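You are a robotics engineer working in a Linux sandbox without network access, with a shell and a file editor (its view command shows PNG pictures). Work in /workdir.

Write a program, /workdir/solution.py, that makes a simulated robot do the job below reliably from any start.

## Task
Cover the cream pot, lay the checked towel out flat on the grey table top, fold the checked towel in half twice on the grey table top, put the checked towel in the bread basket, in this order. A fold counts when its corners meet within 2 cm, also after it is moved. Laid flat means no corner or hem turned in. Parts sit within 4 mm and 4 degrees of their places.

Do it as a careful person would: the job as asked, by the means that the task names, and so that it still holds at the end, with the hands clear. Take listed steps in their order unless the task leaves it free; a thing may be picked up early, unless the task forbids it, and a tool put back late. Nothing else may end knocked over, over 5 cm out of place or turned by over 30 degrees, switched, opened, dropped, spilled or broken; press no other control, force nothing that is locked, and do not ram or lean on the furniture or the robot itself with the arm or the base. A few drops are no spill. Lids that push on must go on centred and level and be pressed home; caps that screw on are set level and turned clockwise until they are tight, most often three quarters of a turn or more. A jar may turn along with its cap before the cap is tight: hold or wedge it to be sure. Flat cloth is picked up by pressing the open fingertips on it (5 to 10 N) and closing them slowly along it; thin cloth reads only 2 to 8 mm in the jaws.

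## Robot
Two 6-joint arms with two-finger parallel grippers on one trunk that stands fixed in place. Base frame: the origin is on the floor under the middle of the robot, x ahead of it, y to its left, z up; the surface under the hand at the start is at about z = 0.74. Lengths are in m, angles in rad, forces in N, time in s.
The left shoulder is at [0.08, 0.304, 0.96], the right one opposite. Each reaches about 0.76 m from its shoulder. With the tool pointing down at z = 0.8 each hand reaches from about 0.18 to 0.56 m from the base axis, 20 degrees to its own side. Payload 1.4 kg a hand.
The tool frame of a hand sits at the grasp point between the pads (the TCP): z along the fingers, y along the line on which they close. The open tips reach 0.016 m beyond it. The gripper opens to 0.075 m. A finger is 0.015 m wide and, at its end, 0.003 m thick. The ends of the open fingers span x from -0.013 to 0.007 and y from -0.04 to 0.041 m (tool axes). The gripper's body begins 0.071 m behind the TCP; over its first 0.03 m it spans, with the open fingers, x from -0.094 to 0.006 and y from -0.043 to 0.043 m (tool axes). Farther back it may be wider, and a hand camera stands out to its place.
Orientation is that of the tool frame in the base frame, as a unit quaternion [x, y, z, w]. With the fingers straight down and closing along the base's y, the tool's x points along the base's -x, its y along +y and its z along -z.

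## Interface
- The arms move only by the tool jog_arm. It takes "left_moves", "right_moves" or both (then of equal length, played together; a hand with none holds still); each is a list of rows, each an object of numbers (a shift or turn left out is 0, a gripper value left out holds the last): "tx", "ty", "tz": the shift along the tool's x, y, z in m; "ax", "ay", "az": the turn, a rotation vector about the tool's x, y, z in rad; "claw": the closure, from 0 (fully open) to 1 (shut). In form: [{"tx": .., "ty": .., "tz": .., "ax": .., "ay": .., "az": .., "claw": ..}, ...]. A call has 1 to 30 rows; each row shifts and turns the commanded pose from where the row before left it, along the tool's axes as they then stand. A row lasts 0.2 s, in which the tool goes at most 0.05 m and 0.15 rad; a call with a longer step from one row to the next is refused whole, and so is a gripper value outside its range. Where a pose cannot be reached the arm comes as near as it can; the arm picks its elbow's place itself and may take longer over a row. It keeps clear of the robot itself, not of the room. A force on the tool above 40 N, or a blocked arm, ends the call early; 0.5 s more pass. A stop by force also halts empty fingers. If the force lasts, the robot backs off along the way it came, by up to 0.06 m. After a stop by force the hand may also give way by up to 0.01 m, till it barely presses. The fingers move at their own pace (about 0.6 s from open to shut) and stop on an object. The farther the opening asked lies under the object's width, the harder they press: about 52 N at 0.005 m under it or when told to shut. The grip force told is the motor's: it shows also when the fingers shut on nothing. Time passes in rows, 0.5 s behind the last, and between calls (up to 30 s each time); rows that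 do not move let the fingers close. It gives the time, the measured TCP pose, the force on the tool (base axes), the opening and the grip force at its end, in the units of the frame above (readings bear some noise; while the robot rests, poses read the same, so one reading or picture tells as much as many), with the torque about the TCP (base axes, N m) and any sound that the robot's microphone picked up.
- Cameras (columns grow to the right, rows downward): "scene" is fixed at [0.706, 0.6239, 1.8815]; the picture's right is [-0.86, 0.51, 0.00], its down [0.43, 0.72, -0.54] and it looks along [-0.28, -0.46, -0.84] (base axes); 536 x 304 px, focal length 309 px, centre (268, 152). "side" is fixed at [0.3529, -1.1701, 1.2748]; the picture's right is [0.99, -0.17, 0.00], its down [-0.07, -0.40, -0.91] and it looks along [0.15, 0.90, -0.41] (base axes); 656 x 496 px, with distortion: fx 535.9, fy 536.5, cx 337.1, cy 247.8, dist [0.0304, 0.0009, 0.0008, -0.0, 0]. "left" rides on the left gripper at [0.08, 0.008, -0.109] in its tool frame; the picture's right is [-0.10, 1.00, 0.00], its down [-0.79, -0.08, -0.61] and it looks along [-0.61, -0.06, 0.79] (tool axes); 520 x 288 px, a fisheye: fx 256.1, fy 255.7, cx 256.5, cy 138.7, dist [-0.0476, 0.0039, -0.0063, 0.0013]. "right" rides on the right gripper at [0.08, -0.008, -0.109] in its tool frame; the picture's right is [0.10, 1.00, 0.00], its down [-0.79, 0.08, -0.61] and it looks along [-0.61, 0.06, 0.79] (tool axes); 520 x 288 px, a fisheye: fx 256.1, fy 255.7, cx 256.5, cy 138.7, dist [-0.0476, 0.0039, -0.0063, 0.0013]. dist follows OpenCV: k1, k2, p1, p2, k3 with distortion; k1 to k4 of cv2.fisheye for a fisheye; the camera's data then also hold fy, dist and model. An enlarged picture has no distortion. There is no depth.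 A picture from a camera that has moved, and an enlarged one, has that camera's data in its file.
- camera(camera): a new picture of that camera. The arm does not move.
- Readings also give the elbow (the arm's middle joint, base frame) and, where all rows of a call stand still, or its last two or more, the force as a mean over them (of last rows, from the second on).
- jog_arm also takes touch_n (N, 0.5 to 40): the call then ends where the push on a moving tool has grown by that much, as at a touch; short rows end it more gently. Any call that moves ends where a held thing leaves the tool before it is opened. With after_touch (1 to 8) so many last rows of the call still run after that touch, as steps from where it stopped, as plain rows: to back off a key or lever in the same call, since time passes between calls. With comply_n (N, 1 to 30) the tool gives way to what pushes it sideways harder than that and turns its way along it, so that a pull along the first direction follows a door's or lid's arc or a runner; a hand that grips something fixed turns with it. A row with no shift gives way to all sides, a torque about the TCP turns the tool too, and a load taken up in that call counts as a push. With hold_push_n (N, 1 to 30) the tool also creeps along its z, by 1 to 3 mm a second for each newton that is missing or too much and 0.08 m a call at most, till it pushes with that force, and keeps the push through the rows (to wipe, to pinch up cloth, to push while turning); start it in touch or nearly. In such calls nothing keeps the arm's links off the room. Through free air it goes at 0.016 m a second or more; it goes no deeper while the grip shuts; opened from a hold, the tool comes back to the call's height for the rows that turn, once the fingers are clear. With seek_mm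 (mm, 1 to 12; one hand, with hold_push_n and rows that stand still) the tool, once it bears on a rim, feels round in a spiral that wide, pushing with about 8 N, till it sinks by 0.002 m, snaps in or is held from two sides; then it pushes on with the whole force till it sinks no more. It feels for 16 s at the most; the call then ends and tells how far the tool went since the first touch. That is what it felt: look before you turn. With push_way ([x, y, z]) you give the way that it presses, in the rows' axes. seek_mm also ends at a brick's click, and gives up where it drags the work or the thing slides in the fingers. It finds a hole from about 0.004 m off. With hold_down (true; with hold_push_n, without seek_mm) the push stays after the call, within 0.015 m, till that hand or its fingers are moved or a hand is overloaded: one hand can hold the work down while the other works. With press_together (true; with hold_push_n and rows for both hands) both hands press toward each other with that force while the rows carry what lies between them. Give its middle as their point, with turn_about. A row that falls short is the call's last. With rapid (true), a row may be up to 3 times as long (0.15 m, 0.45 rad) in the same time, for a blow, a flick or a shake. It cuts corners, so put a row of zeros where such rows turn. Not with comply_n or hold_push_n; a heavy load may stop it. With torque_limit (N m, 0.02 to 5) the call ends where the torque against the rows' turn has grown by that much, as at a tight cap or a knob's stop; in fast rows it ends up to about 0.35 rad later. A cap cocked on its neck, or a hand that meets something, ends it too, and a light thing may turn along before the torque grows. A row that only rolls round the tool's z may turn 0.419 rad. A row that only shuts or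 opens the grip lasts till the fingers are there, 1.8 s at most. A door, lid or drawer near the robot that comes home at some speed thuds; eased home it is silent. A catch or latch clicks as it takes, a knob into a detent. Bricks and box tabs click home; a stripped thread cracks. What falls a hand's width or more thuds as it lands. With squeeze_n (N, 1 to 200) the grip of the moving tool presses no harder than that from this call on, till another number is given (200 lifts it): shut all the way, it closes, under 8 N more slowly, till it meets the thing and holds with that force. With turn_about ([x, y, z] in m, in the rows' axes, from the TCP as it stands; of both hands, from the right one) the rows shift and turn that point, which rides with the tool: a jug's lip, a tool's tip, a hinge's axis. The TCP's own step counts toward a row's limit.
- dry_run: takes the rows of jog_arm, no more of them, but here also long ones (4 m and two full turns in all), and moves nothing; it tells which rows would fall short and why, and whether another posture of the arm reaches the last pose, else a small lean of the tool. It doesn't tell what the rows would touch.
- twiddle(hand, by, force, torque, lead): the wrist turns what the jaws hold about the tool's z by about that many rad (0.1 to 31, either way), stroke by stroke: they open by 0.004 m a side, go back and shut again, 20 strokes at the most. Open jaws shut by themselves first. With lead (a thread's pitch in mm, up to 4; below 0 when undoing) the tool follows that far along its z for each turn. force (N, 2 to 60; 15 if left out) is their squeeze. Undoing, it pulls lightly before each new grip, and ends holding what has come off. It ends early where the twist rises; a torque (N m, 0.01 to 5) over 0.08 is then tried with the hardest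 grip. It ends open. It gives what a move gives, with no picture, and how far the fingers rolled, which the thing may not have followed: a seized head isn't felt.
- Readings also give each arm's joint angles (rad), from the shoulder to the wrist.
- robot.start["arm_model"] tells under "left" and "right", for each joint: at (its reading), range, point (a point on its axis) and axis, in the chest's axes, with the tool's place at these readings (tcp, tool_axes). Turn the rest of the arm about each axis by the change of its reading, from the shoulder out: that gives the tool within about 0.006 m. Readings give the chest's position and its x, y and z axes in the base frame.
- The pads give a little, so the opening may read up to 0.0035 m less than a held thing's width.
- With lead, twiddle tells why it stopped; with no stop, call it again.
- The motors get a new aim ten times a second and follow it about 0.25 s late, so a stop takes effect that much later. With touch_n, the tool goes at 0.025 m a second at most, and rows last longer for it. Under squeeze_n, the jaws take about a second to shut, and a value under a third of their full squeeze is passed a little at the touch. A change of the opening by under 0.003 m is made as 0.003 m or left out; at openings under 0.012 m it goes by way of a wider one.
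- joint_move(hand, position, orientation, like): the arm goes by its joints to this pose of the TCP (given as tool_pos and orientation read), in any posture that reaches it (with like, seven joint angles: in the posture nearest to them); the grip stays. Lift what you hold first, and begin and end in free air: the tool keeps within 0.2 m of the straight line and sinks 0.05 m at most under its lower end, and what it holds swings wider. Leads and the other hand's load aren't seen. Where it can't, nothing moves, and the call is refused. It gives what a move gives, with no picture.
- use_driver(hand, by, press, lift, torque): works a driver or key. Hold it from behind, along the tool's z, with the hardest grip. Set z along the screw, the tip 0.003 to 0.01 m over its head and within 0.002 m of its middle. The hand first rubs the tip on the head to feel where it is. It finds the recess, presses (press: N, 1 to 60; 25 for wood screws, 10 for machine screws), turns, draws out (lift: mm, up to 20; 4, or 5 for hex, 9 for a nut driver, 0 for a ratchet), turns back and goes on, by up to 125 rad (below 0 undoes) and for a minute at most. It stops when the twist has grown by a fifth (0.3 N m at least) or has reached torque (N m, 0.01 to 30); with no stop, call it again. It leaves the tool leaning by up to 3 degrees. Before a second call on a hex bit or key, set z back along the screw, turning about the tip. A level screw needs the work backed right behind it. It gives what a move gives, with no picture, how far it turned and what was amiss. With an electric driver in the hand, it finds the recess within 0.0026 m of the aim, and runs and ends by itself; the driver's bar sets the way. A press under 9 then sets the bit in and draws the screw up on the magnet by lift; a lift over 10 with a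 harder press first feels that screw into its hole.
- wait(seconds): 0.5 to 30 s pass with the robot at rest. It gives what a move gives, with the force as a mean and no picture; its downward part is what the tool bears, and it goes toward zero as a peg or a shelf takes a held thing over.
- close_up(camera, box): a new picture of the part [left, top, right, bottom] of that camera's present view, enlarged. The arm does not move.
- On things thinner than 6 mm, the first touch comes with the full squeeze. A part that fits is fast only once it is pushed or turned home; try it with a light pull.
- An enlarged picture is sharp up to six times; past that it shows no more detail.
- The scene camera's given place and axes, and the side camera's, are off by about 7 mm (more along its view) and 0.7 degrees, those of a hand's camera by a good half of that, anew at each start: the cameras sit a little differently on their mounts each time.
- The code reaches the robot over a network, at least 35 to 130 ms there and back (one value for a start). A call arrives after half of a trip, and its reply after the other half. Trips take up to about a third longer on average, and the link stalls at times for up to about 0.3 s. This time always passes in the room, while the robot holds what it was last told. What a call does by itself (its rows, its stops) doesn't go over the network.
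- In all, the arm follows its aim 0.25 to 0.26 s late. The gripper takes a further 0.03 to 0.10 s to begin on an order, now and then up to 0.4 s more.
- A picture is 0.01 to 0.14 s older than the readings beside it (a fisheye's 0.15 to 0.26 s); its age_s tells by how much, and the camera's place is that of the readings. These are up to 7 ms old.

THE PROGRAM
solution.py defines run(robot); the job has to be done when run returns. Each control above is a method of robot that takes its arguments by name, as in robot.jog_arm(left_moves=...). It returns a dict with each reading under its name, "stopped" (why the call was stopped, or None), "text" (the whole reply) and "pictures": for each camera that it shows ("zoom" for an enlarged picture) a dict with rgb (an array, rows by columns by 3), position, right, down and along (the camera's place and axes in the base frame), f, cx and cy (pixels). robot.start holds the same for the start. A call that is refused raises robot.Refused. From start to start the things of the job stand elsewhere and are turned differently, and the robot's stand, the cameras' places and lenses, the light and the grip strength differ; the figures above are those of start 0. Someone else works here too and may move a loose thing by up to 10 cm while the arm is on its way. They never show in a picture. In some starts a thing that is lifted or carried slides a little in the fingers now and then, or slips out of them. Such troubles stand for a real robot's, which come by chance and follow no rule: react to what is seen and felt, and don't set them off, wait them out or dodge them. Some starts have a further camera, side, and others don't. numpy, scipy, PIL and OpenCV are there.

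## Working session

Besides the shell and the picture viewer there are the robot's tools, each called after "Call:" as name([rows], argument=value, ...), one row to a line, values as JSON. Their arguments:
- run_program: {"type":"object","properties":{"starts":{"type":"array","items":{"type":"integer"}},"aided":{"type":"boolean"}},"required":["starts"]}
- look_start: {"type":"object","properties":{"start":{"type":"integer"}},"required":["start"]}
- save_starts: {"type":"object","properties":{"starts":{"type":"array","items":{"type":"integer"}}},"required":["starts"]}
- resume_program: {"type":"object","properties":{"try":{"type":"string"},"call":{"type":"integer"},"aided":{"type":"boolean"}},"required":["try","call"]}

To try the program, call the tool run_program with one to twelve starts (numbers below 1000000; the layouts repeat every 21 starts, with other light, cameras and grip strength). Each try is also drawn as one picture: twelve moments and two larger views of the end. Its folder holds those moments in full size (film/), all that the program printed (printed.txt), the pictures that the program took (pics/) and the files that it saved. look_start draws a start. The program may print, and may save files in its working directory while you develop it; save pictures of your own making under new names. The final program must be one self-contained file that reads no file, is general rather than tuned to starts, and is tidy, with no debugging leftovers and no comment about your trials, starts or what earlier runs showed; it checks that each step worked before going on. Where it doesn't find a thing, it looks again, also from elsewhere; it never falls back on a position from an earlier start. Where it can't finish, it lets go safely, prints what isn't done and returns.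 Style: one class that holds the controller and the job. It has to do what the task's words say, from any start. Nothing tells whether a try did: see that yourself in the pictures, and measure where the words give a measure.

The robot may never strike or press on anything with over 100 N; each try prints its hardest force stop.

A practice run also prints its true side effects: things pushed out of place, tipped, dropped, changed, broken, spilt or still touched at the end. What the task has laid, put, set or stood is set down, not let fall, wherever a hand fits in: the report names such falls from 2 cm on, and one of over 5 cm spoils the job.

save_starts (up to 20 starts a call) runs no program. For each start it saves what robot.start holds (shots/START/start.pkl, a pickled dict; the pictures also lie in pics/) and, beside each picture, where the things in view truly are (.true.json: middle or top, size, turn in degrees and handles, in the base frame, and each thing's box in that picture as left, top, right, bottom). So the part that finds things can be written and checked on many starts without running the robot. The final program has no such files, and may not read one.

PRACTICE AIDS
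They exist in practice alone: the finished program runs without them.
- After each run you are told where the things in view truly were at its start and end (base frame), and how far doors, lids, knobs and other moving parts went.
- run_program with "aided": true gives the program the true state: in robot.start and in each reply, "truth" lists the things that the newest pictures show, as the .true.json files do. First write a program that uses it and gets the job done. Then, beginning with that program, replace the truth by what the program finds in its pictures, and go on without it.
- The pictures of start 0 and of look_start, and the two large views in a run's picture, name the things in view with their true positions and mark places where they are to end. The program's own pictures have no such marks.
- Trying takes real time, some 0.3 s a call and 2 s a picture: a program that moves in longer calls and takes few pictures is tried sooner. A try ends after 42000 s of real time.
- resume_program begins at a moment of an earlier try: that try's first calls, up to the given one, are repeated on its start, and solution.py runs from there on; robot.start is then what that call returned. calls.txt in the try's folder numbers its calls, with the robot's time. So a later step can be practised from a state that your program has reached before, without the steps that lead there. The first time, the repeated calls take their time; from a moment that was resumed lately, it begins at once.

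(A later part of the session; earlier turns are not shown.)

```bash
cd /workdir && grep -n "PINCH" runs/029_start96/out.txt | head -50; tail -20 runs/029_start96/out.txt
```

```text
2:[13 278s 123r] PINCH (0.034, 7, 0, 1) l cant 0.7 0.2 fz 6.9 aim 1 slide -2 moved [10, 4] d [151, 173] open 0.0 width [326, 324]
3:[13 278s 123r] PINCH (0.034, 7, 0, 1) r cant 0.5 0.4 fz 9.0 aim -1 slide 0 moved [15, 16] d [149, 183] open 0.0 width [328, 330]
4:[24 293s 328r] PINCH (0.05, 7, 0, 1) l cant -0.2 -0.6 fz 7.6 aim -4 slide -2 moved [17, -12] d [140, 158] open 2.9 width [324, 311]
5:[24 293s 328r] PINCH (0.05, 7, 0, 1) r cant 0.7 0.8 fz 8.0 aim 2 slide 0 moved [21, -8] d [147, 155] open 2.2 width [330, 306]
6:[35 309s 531r] PINCH (0.075, 7, 0, 1) l cant -0.3 0.2 fz 8.1 aim -3 slide 2 moved [34, -38] d [123, 126] open 2.6 width [311, 271]
7:[35 309s 531r] PINCH (0.075, 7, 0, 1) r cant 0.6 1.1 fz 8.3 aim 4 slide 2 moved [14, -2] d [144, 141] open 2.2 width [312, 281]
8:[45 320s 653r] PINCH (0.034, 15, 0, 1) l cant 1.4 1.0 fz 15.3 aim -1 slide -3 moved [10, 4] d [125, 147] open 2.6 width [271, 272]
9:[45 320s 653r] PINCH (0.034, 15, 0, 1) r cant 0.7 1.0 fz 15.5 aim 0 slide 0 moved [16, -6] d [127, 137] open 2.6 width [281, 285]
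10:[55 335s 855r] PINCH (0.05, 15, 0, 1) l cant 0.8 1.9 fz 15.9 aim 1 slide 3 moved [26, 4] d [124, 147] open 3.2 width [272, 277]
11:[55 335s 855r] PINCH (0.05, 15, 0, 1) r cant 1.1 1.0 fz 16.0 aim 2 slide -2 moved [17, -7] d [131, 135] open 2.2 width [285, 295]
12:[66 348s 997r] PINCH (0.075, 15, 0, 1) l cant 0.6 0.1 fz 15.3 aim 2 slide -3 moved [34, 2] d [108, 144] open 2.6 width [278, 266]
13:[66 348s 997r] PINCH (0.075, 15, 0, 1) r cant 0.2 0.9 fz 15.5 aim -1 slide 1 moved [38, -32] d [114, 120] open 2.6 width [295, 264]
14:[76 364s 1242r] PINCH (0.075, 7, 0, 6) l cant 0.5 -0.2 fz 8.3 aim 1 slide -4 moved [26, -1] d [109, 137] open 3.2 width [268, 259]
15:[76 364s 1242r] PINCH (0.075, 7, 0, 6) r cant 1.2 1.5 fz 8.8 aim 0 slide 1 moved [22, -1] d [111, 134] open 3.8 width [264, 269]
16:[86 379s 1437r] PINCH (0.05, 7, 0.025, 1) l cant -1.1 -0.7 fz 8.9 aim 1 slide 1 moved [22, 3] d [122, 140] open 3.2 width [259, 278]
17:[86 379s 1437r] PINCH (0.05, 7, 0.025, 1) r cant -1.4 -0.9 fz 8.6 aim -1 slide 1 moved [21, -8] d [113, 135] open 4.2 width [269, 248]
18:[97 390s 1555r] PINCH (0.05, 7, -0.025, 1) l cant 2.6 3.2 fz 7.1 aim 0 slide 1 moved [19, 2] d [124, 141] open 2.6 width [278, 276]
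19:[97 390s 1555r] PINCH (0.05, 7, -0.025, 1) r cant 2.2 3.0 fz 7.5 aim 1 slide 2 moved [40, 13] d [99, 135] open 4.2 width [248, 240]
20:[108 406s 1750r] PINCH (0.075, 15, 0.025, 1) l cant -1.1 -0.5 fz 16.0 aim 0 slide 2 moved [35, -30] d [107, 112] open 5.8 width [279, 274]
21:[108 406s 1750r] PINCH (0.075, 15, 0.025, 1) r cant -1.1 -0.5 fz 16.7 aim -1 slide 2 moved [33, -35] d [92, 86] open 7.0 width [241, 246]
22:[118 422s 1979r] PINCH (0.075, 15, -0.025, 1) l cant 2.8 3.7 fz 15.8 aim 0 slide 2 moved [36, -3] d [106, 142] open 2.6 width [274, 269]
23:[118 422s 1979r] PINCH (0.075, 15, -0.025, 1) r cant 2.7 4.4 fz 16.4 aim 3 slide 5 moved [42, 5] d [96, 123] open 3.8 width [246, 249]
[97 390s 1555r] PINCH (0.05, 7, -0.025, 1) r cant 2.2 3.0 fz 7.5 aim 1 slide 2 moved [40, 13] d [99, 135] open 4.2 width [248, 240]
[108 406s 1750r] PINCH (0.075, 15, 0.025, 1) l cant -1.1 -0.5 fz 16.0 aim 0 slide 2 moved [35, -30] d [107, 112] open 5.8 width [279, 274]
[108 406s 1750r] PINCH (0.075, 15, 0.025, 1) r cant -1.1 -0.5 fz 16.7 aim -1 slide 2 moved [33, -35] d [92, 86] open 7.0 width [241, 246]
[118 422s 1979r] PINCH (0.075, 15, -0.025, 1) l cant 2.8 3.7 fz 15.8 aim 0 slide 2 moved [36, -3] d [106, 142] open 2.6 width [274, 269]
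[118 422s 1979r] PINCH (0.075, 15, -0.025, 1) r cant 2.7 4.4 fz 16.4 aim 3 slide 5 moved [42, 5] d [96, 123] open 3.8 width [246, 249]
[123 432s 2122r] !! stopped: stopped in row 3 (left hand): the held thing left the tool; the commanded pose is now the measured one
Traceback (most recent call last):
  File "solution.py", line 1450, in run
    try: experiment(R)
         ~~~~~~~~~~^^^
  File "solution.py", line 1516, in experiment
    J.move({h:[shifted(p,rise=.03)] for h,p in places.items()},pace=.02); C2=true(J,R); F2={h:J.fingertips(h) for h in HANDS}; op={h:round(J.opening(h)*1000,1) for h in HANDS}
    ~~~~~~^^^^^^^^^^^^^^^^^^^^^^^^^^^^^^^^^^^^^^^^^^^^^^^^^^^^^^^^^^^^^^
  File "solution.py", line 285, in move
    self.follow(paths, claw, **options)
    ~~~~~~~~~~~^^^^^^^^^^^^^^^^^^^^^^^^
  File "solution.py", line 307, in follow
    raise RuntimeError(f"a move fell short ({self.state['stopped'] or 'out of reach'})")
RuntimeError: a move fell short (stopped in row 3 (left hand): the held thing left the tool; the commanded pose is now the measured one)
[123 432s 2122r] end
```

```bash
cd /workdir && wc -l src/*.py && cat src/00_head.py src/10_motion.py src/20_camera.py
```

```text
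  204 src/00_head.py
  179 src/10_motion.py
  136 src/20_camera.py
  140 src/25_things.py
  121 src/30_sight.py
  143 src/35_lid.py
  290 src/40_towel.py
  197 src/50_fold.py
   42 src/devtail.py
 1452 total
"""Cover the cream pot, lay the towel out flat, fold it twice and put it in the bread basket.

A place of a hand is six numbers: x, y, z of its fingertips, the heading (the way its camera
faces, seen from above) and the lean of the fingers toward that heading and to the left of it.
"""
import contextlib
import itertools
from types import SimpleNamespace

import cv2
import numpy as np
from scipy import ndimage
from scipy.optimize import least_squares
from scipy.spatial.transform import Rotation

HANDS = ("left", "right")
OTHER = {"left": "right", "right": "left"}
SIDE = {"left": 1.0, "right": -1.0}
UP = np.array([0.0, 0.0, 1.0])
STEPS = ("cover the pot", "lay the towel flat", "fold it twice", "put it in the basket")
SETBACKS = (RuntimeError, ValueError, IndexError)

# The robot.
SHOULDER = {"left": np.array([0.06, 0.3, 0.96]), "right": np.array([0.06, -0.3, 0.96])}
SHOULDER_OUT, UPPER_ARM, FOREARM, FOREARM_BEND, WRIST = 0.02, 0.264, 0.2522, 0.2402, 0.074
WRIST_TO_TCP = np.array([0.044, 0.0, 0.1663])
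JOINT_LOW = np.array([-2.4, -1.4, 0.78, -1.42, -1.4, -1.95])
JOINT_HIGH = np.array([2.4, 1.95, 2.95, 1.42, 1.4, 1.95])
POINTING_DOWN = np.diag([-1.0, 1.0, -1.0])
FULL_OPENING = 0.075
FINGERTIP = np.array([0.003, 0.0, 0.016])
BULGES = np.array([[0.085, 0.0, -0.16], [0.085, 0.0, -0.11], [0.0, 0.06, -0.055], [0.0, -0.06, -0.055], [-0.044, 0.0, -0.24],
                   [-0.094, 0.03, -0.071], [-0.094, -0.03, -0.071]])
UNDERSIDE = np.array([[x, y, z] for x, z in ((-0.094, -0.071), (-0.06, -0.065), (-0.03, -0.025), (0.0, -0.071), (0.1, -0.11))
                      for y in (-0.04, 0.0, 0.04)])
TRUNK_FRONT, TRUNK_TOP = 0.19, 0.93
WIDE_BOX = [90, 0, 430, 200]
FINGER_PEAKS = np.array([[0.0055, -0.0397, 0.016], [0.0055, 0.0397, 0.016]])

# The things.
TABLE_Z = 0.74
TOWEL_LONG, TOWEL_SHORT, CHECK = 0.47, 0.33, 0.0394
INSET = 0.021
HEAP_HANG, CORNER_HANG, HEM_HANG, DIAGONAL_HANG, LANE = 0.41, 0.555, 0.3, 0.22, -0.17
LEAST_SPAN, HEM_SPAN, MOST_SPAN = 0.37, 0.445, 0.48
BASKET_HALF, BASKET_TOP = np.array([0.1525, 0.1175]), 0.785
TABLE_HALF, BOARD_HALF = np.array([0.345, 0.595]), np.array([0.047, 0.095])
SIGNS = np.array([[1, 1], [1, -1], [-1, -1], [-1, 1]])

# The pot and its lid: rings of (radius, height) from where the two meet. A pose is x, y, z and two tilts.
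POT = ((0.0365, -0.05), (0.037, -0.002), (0.036, 0.0))
LID = ((0.029, -0.007), (0.037, 0.0005), (0.0368, 0.0025), (0.011, 0.027), (0.0085, 0.03))
LID_ON_POT = POT[:1] + LID[1:]
LID_IN_HAND = ((0.011, 0.03), (0.0305, -0.007), *LID[1:3])
POT_RIM, KNOB = 0.803, 0.023

# The map of the table: a grid of points in the base frame.
CELL = 0.002
GRID = np.stack(np.meshgrid(np.arange(0, 1, CELL), np.arange(-1, 1, CELL), indexing="ij"), -1)


def turn(vector):
    """Rotation matrix of a rotation vector."""
    return cv2.Rodrigues(np.asarray(vector, float))[0]


def turn_between(first, second):
    """Rotation vector, in the axes of the first orientation, that leads to the second."""
    return Rotation.from_matrix(first.T @ second).as_rotvec()


def norm(vectors):
    return np.linalg.norm(vectors, axis=-1)


def unit(vectors):
    return vectors / (norm(vectors)[..., None] + 1e-12)


def bearing(vector):
    return np.arctan2(vector[1], vector[0])


def way(angle):
    return np.array([np.cos(angle), np.sin(angle)])


def wrap(angle):
    return (angle + np.pi) % (2 * np.pi) - np.pi


def at_height(points, z):
    points = np.asarray(points, float)[..., :2]
    return np.concatenate([points, np.full(points.shape[:-1] + (1,), z)], -1)


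def across(vector):
    return np.array([-vector[1], vector[0]])


def place_at(point, height, heading, lean=0.0, cant=0.0):
    """The place at some height over a point of the table."""
    return np.r_[point[:2], TABLE_Z + height, heading, lean, cant]


def shifted(place, step=(0, 0), rise=0.0):
    return place + np.r_[step, rise, 0, 0, 0]


def axes_at(place):
    return turn(place[3] * UP) @ turn([place[5], -place[4], 0]) @ POINTING_DOWN


def round_body(shape, pose):
    """Points on the rings of a round thing."""
    ring = way(np.linspace(0, 2 * np.pi, 48, endpoint=False)).T
    return pose[:3] + np.array([at_height(radius * ring, z) for radius, z in shape]) @ turn([*pose[3:], 0]).T


def silhouette(view, points):
    """The pixels of a view that a convex thing with these points covers."""
    pixels = project(view, points).reshape(-1, 2).clip(-3000, 3000).astype(np.int32)
    return cv2.fillConvexPoly(np.zeros(view["rgb"].shape[:2], np.uint8), cv2.convexHull(pixels), 1) > 0


def disc(radius):
    """A round window on the map."""
    return cv2.getStructuringElement(cv2.MORPH_ELLIPSE, (2 * round(radius / CELL) + 1,) * 2)


def on_map(values, points):
    return ndimage.map_coordinates(values, np.moveaxis((points - GRID[0, 0]) / CELL, -1, 0), order=0)


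def tool_pose(hand, joints):
    """Forward kinematics: position and axes of the tool."""
    swing, shoulder, elbow, pitch, sideways, roll = joints
    slopes = np.array([shoulder, shoulder + elbow - FOREARM_BEND, shoulder + elbow + pitch])
    links = np.array([UPPER_ARM, FOREARM, WRIST])
    plane = turn(swing * UP)
    axes = plane @ turn([0, slopes[2], 0]) @ turn([-sideways, 0, 0]) @ turn(roll * UP)
    wrist = plane @ [SHOULDER_OUT + links @ np.sin(slopes), 0, links @ np.cos(slopes)]
    return SHOULDER[hand] + wrist + axes @ WRIST_TO_TCP, axes


def joint_angles(hand, position, axes):
    """Inverse kinematics; beyond its reach the arm comes out straight."""
    wrist = position - axes @ WRIST_TO_TCP - SHOULDER[hand]
    swing = bearing(wrist)
    local = turn(-swing * UP) @ axes
    slope = np.arctan2(local[0, 2], local[2, 2]) % (2 * np.pi)
    unrolled = np.array([np.cos(slope), 0, -np.sin(slope)]) @ local
    out = np.hypot(*wrist[:2]) - SHOULDER_OUT - WRIST * np.sin(slope)
    high = wrist[2] - WRIST * np.cos(slope)
    bend = np.arccos(np.clip((out**2 + high**2 - UPPER_ARM**2 - FOREARM**2) / (2 * UPPER_ARM * FOREARM), -1, 1))
    shoulder = np.arctan2(out, high) - np.arctan2(FOREARM * np.sin(bend), UPPER_ARM + FOREARM * np.cos(bend))
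    elbow = bend + FOREARM_BEND
    return np.array([swing, shoulder, elbow, slope - shoulder - elbow,
                     np.arcsin(np.clip(local[1, 2], -1, 1)), -bearing(unrolled)])


def project(view, points):
    """Pixels at which points of the room appear in a view; points behind it land far outside."""
    x, y, z = np.moveaxis((np.asarray(points, float) - view["position"]) @ view["axes"], -1, 0)
    if view.get("model") == "fisheye":
        radius = np.hypot(x, y) + 1e-9
        angle = np.minimum(np.arctan2(radius, z), 1.4)
        scale = angle * np.polyval([*view["dist"][::-1], 1], angle**2) / radius
    else:
        scale = 1 / np.maximum(z, 1e-3)
    return np.stack([view["cx"] + view["f"] * x * scale, view["cy"] + view.get("fy", view["f"]) * y * scale], -1) - 0.5


def sight_lines(view, pixels):
    """Unit directions, in the camera's axes, in which pixels look."""
    flat = (np.asarray(pixels, float) + 0.5 - [view["cx"], view["cy"]]) / [view["f"], view.get("fy", view["f"])]
    radius = norm(flat)[..., None]
    angle = np.arctan(radius)
    if view.get("model") == "fisheye":
        for _ in range(8):
            angle = radius / np.polyval([*view["dist"][::-1], 1], angle**2)
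    return np.concatenate([unit(flat) * np.sin(angle), np.cos(angle)], -1)


class TowelJob:
    """The controller of both arms and the job that it does with them."""

    def __init__(self, robot):
        self.robot = robot
        self.state, self.done = robot.start, 0
        self.joint_error = {hand: np.zeros(6) for hand in HANDS}
        self.base_error = {hand: np.zeros(3) for hand in HANDS}
        self.aimed = {hand: self.reading(hand) for hand in HANDS}
        self.place = {hand: np.r_[position + axes @ FINGERTIP, bearing(-axes[:, 0]), 0, 0]
                      for hand, (position, axes) in self.aimed.items()}
        self.table_middle, self.table_turn, self.centre = None, 0.0, 0.0
        self.pot = self.lid = self.basket = self.basket_edge = self.board_edge = None
        self.told_mount, self.mount, self.backward = {}, {}, {}
        for hand, (position, axes) in self.aimed.items():
            picture = robot.start["pictures"][hand]
            self.told_mount[hand] = self.mount[hand] = (
                (picture["position"] - position) @ axes,
                axes.T @ np.c_[picture["right"], picture["down"], picture["along"]])

    def reading(self, hand):
        return (np.array(self.state[hand + "_tool_pos"]),
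                Rotation.from_quat(self.state[hand + "_orientation"]).as_matrix())

    def opening(self, hand):
        return self.state[hand + "_grip_width"]

    def corrected(self, hand, position, axes, sign=1):
        """The true pose for a reading of the tool or, with sign -1, the reading for a true pose."""
        shift = self.base_error[hand]
        joints = joint_angles(hand, position - shift * (sign < 0), axes)
        moved, axes = tool_pose(hand, joints + sign * self.joint_error[hand])
        return position + moved - tool_pose(hand, joints)[0] + sign * shift, axes

    def pose(self, hand):
        return self.corrected(hand, *self.reading(hand))

    def fingertips(self, hand):
        position, axes = self.pose(hand)
        return position + axes @ FINGERTIP

    def in_reach(self, hand, point, axes):
        """Whether the fingertips can be at a point with the joints in range and the hand clear of things."""
        position = point - axes @ FINGERTIP - self.base_error[hand]
        joints = joint_angles(hand, position, axes) - self.joint_error[hand]
        bulges = position + BULGES @ axes.T
        underside = np.maximum(point, [-9, -9, TABLE_Z]) + (UNDERSIDE - FINGERTIP) @ axes.T
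        return bool((joints > JOINT_LOW).all() and (joints < JOINT_HIGH).all()
                    and (bulges[:, 0] + np.maximum(bulges[:, 2] - TRUNK_TOP, 0) > TRUNK_FRONT).all()
                    and (underside[:, 2] > self.skyline(underside)).all())

    def skyline(self, points):
        """How high the covered pot and the basket's rim stand at some points, with a margin."""
        heights = np.zeros(len(points))
        if self.pot is not None and self.covered():
            heights = np.interp(norm(points[:, :2] - self.pot[:2]), [0.025, 0.05, 0.07], [0.845, 0.822, 0.7])
        if self.basket is not None:
            heights = np.maximum(heights, (abs(self.off_basket(points)) < 0.02) * (BASKET_TOP + 0.005))
        return heights

    def off_basket(self, points):
        """How far points lie outside the basket's rim, seen from above."""
        along = way(self.basket[2])
        return (abs((points[..., :2] - self.basket[:2]) @ np.c_[along, across(along)]) - BASKET_HALF).max(-1)

    def orientation(self, hand, place, slack=2.0):
        """The tool's axes at a place, tilted by up to slack outward or toward the trunk as the reach needs."""
        axes = axes_at(place)
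        outward = np.r_[way(bearing(place[:2] - SHOULDER[hand][:2]) - np.pi / 2), 0]
        for extra in np.arange(0, slack + 0.01, 0.025):
            for tilted in (turn(outward * extra) @ axes, turn([0, min(extra, 0.8), 0]) @ axes):
                if self.in_reach(hand, place[:3], tilted):
                    return tilted
        return None

    def tilt_needed(self, hand, place):
        axes = self.orientation(hand, place)
        return np.inf if axes is None else np.arccos(np.clip(-axes[2, 2], -1, 1))

    def command(self, hand, place):
        """The reading of the tool that puts the hand at a place or, too near the trunk, a little ahead of it."""
        for ahead in np.arange(6) * 0.01:
            axes = self.orientation(hand, shifted(place, (ahead, 0)))
            if axes is not None:
                return self.corrected(hand, place[:3] + [ahead, 0, 0] - axes @ FINGERTIP, axes, -1)
        raise RuntimeError(f"the {hand} hand cannot reach {place[:3].round(2)}")

    def move(self, routes, pace=0.048, claw=None, rest=0, **options):
        """Take one or both hands, in step, along lists of places."""
        routes = {hand: np.vstack([self.place[hand], route]) for hand, route in routes.items()}
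        legs = np.diff(list(routes.values()), axis=1)
        counts = np.maximum(norm(legs[..., :3]) / pace, norm(legs[..., 3:]) / max(0.135, 2.8 * pace)).max(0).astype(int) + 1
        marks = np.concatenate([leg + np.arange(1, count + 1) / count for leg, count in enumerate(counts)])
        paths = {}
        for hand, route in routes.items():
            places = np.array([np.interp(marks, range(len(route)), column) for column in route.T]).T
            paths[hand] = [self.command(hand, place) for place in places]
            paths[hand] += paths[hand][-1:] * rest
        for hand, route in routes.items():
            self.place[hand] = route[-1].copy()
        self.follow(paths, claw, **options)

    def follow(self, paths, claw=None, **options):
        """Send poses, in terms of the readings, as rows; claw is one closure or one for each pose."""
        count = len(next(iter(paths.values())))
        claws = [None] * count if claw is None else np.broadcast_to(claw, count)
        rows, stride = {hand: [] for hand in paths}, 3 if options.get("rapid") else 1
        for index in range(count):
            steps = {hand: (path[index][0] - self.aimed[hand][0], turn_between(self.aimed[hand][1], path[index][1]))
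                     for hand, path in paths.items()}
            parts = int(max(max(norm(shift) / 0.0498, norm(spin) / 0.148) for shift, spin in steps.values()) / stride) + 1
            for hand, (shift, spin) in steps.items():
                for part in range(parts):
                    step = np.r_[shift @ self.aimed[hand][1] @ turn(spin * part / parts), spin] / parts
                    row = dict(zip(("tx", "ty", "tz", "ax", "ay", "az"), step.round(6).tolist()))
                    rows[hand].append(row if claws[index] is None else {**row, "claw": float(claws[index])})
                self.aimed[hand] = paths[hand][index]
        for first in range(0, len(rows[hand]), 30):
            self.state = self.robot.jog_arm(**{hand + "_moves": rows[hand][first:first + 30] for hand in rows}, **options)
            if self.state["stopped"] or "out of reach" in self.state["text"]:
                for hand in paths:
                    self.take_stock(hand)
                raise RuntimeError(f"a move fell short ({self.state['stopped'] or 'out of reach'})")
        for hand in paths:
            if self.place[hand][2] > TABLE_Z:
                self.track(hand)

    def take_stock(self, hand):
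        """Start anew from where a hand has come to rest."""
        axes = self.pose(hand)[1]
        outward = bearing(self.fingertips(hand)[:2] - SHOULDER[hand][:2])
        heading = outward + wrap(bearing(axes[:, 1]) - np.pi / 2 - outward)
        self.aimed[hand] = self.reading(hand)
        self.place[hand] = np.r_[self.fingertips(hand), heading, np.arctan2(axes[:2, 2] @ way(heading), -axes[2, 2]), 0]

    def track(self, hand):
        """Draw the believed command toward the reading: sag and pressing set the two apart unseen."""
        position, axes = self.reading(hand)
        shift, spin = self.aimed[hand][0] - position, turn_between(axes, self.aimed[hand][1])
        self.aimed[hand] = (position + np.clip(0.8 * shift, -0.005, 0.005), axes @ turn(np.clip(0.8 * spin, -0.02, 0.02)))

    def settle(self, hands, within=0.002, tries=3):
        """Make up for the joints' friction till the hands are at their places."""
        for _ in range(tries):
            paths = {}
            for hand in hands:
                wanted, (position, axes) = self.command(hand, self.place[hand]), self.reading(hand)
                if norm(wanted[0] - position) > within:
                    paths[hand] = [(self.aimed[hand][0] + wanted[0] - position,
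                                    wanted[1] @ axes.T @ self.aimed[hand][1])] * 2
            if not paths:
                return
            self.follow(paths)

    def nudge(self, steps, pace=0.012, **options):
        """Shift hands by a step each in short rows, keeping what settling has made up."""
        shares = np.linspace(0, 1, int(max(map(norm, steps.values())) / pace) + 2)[1:]
        paths = {}
        for hand, step in steps.items():
            position, axes = self.aimed[hand]
            self.place[hand][:3] += step
            paths[hand] = [(position + share * step, axes) for share in shares]
        self.follow(paths, **options)

    def lift(self, hands, height, **options):
        self.move({hand: [shifted(self.place[hand], rise=height)] for hand in hands}, **options)

    def grip(self, hands, width, **options):
        self.follow({hand: [self.aimed[hand]] for hand in hands}, 1 - width / FULL_OPENING, **options)

    def spot(self, ahead, aside):
        """A point on the table, measured from its middle away from the robot and to the left."""
        return self.table_middle + ahead * way(self.table_turn) + aside * across(way(self.table_turn))

    def on_table(self, points):
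        """The reverse of spot."""
        return (points[..., :2] - self.table_middle) @ np.c_[way(self.table_turn), across(way(self.table_turn))]

    def abreast(self, x):
        """How far ahead of the table's middle a point lies that is x ahead of the robot."""
        return self.on_table(np.array([x, 0.0]))[0]

    def station(self, hand, ahead, aside, height, heading=None, lean=0.0):
        """A place over the table. The hand faces away from its shoulder or, as far as the wrist rolls, a given way."""
        point = self.spot(ahead, aside)
        outward = bearing(point - SHOULDER[hand][:2])
        roll = 0 if heading is None else np.clip(self.table_turn + heading - outward, -1.65, 1.65)
        return place_at(point, height, outward + roll, lean)

    def park(self, hand):
        """Take an empty hand up and out of the other's way."""
        aside = place_at([0.3, 0.42 * SIDE[hand]], 0.28, 0.3 * SIDE[hand], 0.2)
        if norm(self.place[hand] - aside) > 0.001:
            self.move({hand: [self.raised(hand), aside]}, claw=0)

    def raised(self, hand):
        """The place over a hand at which it is clear of everything on the table."""
        return shifted(self.place[hand], rise=max(TABLE_Z + 0.13 - self.place[hand][2], 0))

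    # ------------------------------------------------------------------ cameras and their calibration

    def view_of(self, camera, picture):
        """A picture with its camera's pose, corrected if the camera rides on a hand."""
        view = dict(picture, camera=camera, axes=np.c_[picture["right"], picture["down"], picture["along"]])
        if camera in HANDS:
            offset, tilt = self.told_mount[camera]
            axes = Rotation.from_matrix(view["axes"] @ tilt.T).as_matrix()
            view.update(reading=(view["position"] - axes @ offset, axes), opening=self.opening(camera))
            self.locate(view)
        return view

    def locate(self, view):
        position, axes = view["tool"] = self.corrected(view["camera"], *view["reading"])
        offset, tilt = self.mount[view["camera"]]
        view.update(position=position + axes @ offset, axes=axes @ tilt)

    def look(self, camera, box=None):
        if box is None:
            return self.view_of(camera, self.robot.camera(camera=camera)["pictures"][camera])
        return self.view_of(camera, self.robot.close_up(camera=camera, box=box)["pictures"]["zoom"])

    def look_at(self, hand, point, radius):
        """A hand's enlarged picture of what lies within a radius of a point."""
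        view = dict(self.robot.start["pictures"][hand], camera=hand, reading=self.reading(hand))
        self.locate(view)
        size = np.array(view["rgb"].shape[1::-1])
        middle, half = np.clip(project(view, point[:3]), 0, size), radius * view["f"] / norm(point[:3] - view["position"])
        return self.look(hand, np.clip([middle - half, middle + half], 0, size).astype(int).ravel().tolist())

    def regard(self, hand, point, distance, swing=0.0):
        """Point the fingers at something from a distance, so that the camera sees it clear of them."""
        for lean in np.arange(0, 1, 0.05):
            place = np.r_[point[:3], bearing(point[:2] - SHOULDER[hand][:2]) + swing, lean, 0]
            place[:3] -= distance * axes_at(place)[:, 2]
            if self.orientation(hand, place, 0.1) is not None:
                break
        self.move({hand: [self.raised(hand), place]}, claw=0, rest=2)

    @staticmethod
    def gripper_in(views):
        """What stays dark in all of a hand's views: its own gripper and the rim of the lens."""
        light = np.percentile([view["rgb"].max(2) for view in views], 80, axis=0)
        return light < 0.62 * np.median(light[:90, 130:390])

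    @staticmethod
    def finger_peaks(gripper):
        """The two pixels at which the open fingers end."""
        labels = ndimage.label(gripper)[0]
        rows, columns = np.nonzero(labels[:200, 120:400] == np.bincount(labels[gripper]).argmax())
        peaks = []
        for half in (columns < 140, columns >= 140):
            top = half & (rows <= rows[half].min() + 1)
            peaks.append([120 + columns[top].mean(), rows[half].min() - 0.5])
        return np.array(peaks)

    @staticmethod
    def matches(views, grippers):
        """Rows of two views' numbers and their sight lines to one and the same feature."""
        sift = cv2.SIFT_create(900, contrastThreshold=0.015)
        features = []
        for view in views:
            grey = cv2.resize(cv2.cvtColor(view["rgb"], cv2.COLOR_RGB2GRAY), None, fx=2, fy=2, interpolation=cv2.INTER_CUBIC)
            free = ~ndimage.binary_dilation(grippers[view["camera"]], iterations=5)
            points, marks = sift.detectAndCompute(grey, cv2.resize(free.astype(np.uint8), None, fx=2, fy=2))
            pixels = (np.array([point.pt for point in points]) - 0.75) / 2
            features.append((sight_lines(view, pixels), np.sqrt(marks / marks.sum(1, keepdims=True))))
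        rows = []
        for first, second in itertools.combinations(range(len(views)), 2):
            (lines, marks), (other_lines, other_marks) = features[first], features[second]
            unlike = 1 - marks @ other_marks.T
            best, two = unlike.argmin(1), np.partition(unlike, 1, axis=1)
            sure = np.flatnonzero((two[:, 0] < 0.52 * two[:, 1]) & (unlike.argmin(0)[best] == np.arange(len(best))))
            if len(sure) >= 8:
                rows += [np.r_[first, second, lines[k], other_lines[best[k]]] for k in sure[::len(sure) // 60 + 1]]
        return np.array(rows).reshape(-1, 8)

    def calibrate(self, views):
        """Fit the joints' zero errors and the cameras' mounts so that sight lines to a feature meet.

        Returns the number of features that agree in the end.
        """
        own = {hand: [view for view in views if view["camera"] == hand] for hand in HANDS}
        grippers = {hand: self.gripper_in(own[hand]) for hand in HANDS}
        peaks = {hand: self.finger_peaks(grippers[hand]) for hand in HANDS}
        pairs = self.matches(views, grippers)
        first, second = pairs[:, :2].astype(int).T
        spread = np.r_[0.005, 0.01, 0.01, 0.05, 0.05, 0.05, [0.02] * 3, [0.003] * 3, [0.005] * 3]

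        def misses(guess):
            for hand, errors in zip(HANDS, guess.reshape(2, -1) * spread):
                self.joint_error[hand], self.base_error[hand] = errors[:6], errors[6:9]
                self.mount[hand] = self.told_mount[hand][0] + errors[9:12], self.told_mount[hand][1] @ turn(errors[12:])
            for view in views:
                self.locate(view)
            places, axes = (np.array([view[key] for view in views]) for key in ("position", "axes"))
            one = np.einsum("nij,nj->ni", axes[first], pairs[:, 2:5])
            two = np.einsum("nij,nj->ni", axes[second], pairs[:, 5:8])
            base = unit(places[second] - places[first])
            across = np.cross(base, one)
            return (across * two).sum(1) / np.hypot(norm(across), norm(np.cross(base, two))) * views[0]["f"]

        def cost(guess, scale):
            miss = misses(guess)
            terms = [0.6 * np.sign(miss) * np.sqrt(np.log1p((miss / scale)**2)), guess]
            for hand in HANDS:
                view = own[hand][0]
                seen = project(view, view["tool"][0] + FINGER_PEAKS @ view["tool"][1].T) - peaks[hand]
                drift = np.mean([view["tool"][0] - view["reading"][0] for view in own[hand]], 0)
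                terms += [3 * np.tanh(seen.ravel() / 6) * 2, drift / 0.002]
            return np.concatenate(terms)

        guess = np.zeros(2 * len(spread))
        for scale in (8, 2, 0.6):
            guess = least_squares(cost, guess, args=(scale,), max_nfev=7).x
        return int((abs(misses(guess)) < 1).sum())

    def survey(self):
        """Look over the table from several postures with both hands, calibrate on these views and find the things."""
        views = []
        for rise in (0, 0.04, 0.08):
            for x, y, z, heading, lean in ((0.33, 0.3, 1.03, 1.2, 0), (0.3, 0.3, 1.06, -0.2, 0.25), (0.43, 0.17, 1.07, -0.5, 0.6),
                                           (0.43, 0.14, 0.93, 0.1, 0.3), (0.41, 0.33, 0.93, -0.7, 0.3), (0.29, 0.22, 0.94, -0.3, 0.35),
                                           (0.33, 0.22, 0.99, 0.1, 0), (0.35, 0.24, 1.02, -1.4, 0)):
                self.move({hand: [[x, (y + rise) * SIDE[hand], z + rise / 2, heading * SIDE[hand], lean, 0]] for hand in HANDS}, claw=0, rest=2)
                views += [self.look(hand) for hand in HANDS]
            agreeing = self.calibrate(views[-32:])
            self.note("calibrated", agreeing)
            shown = views[-16:] + [self.look("scene")]
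            self.pot, self.lid = self.blue_things(views[-16:])
            if agreeing > 150 and self.find_table(shown) and self.find_basket(shown) and self.lid is not None:
                self.find_board(shown)
                self.centre = np.clip(self.on_table(np.array([0.4, 0.0]))[1], 0.26, 0.345)
                return
        raise RuntimeError("the table, the basket or the pot is not to be seen")
```

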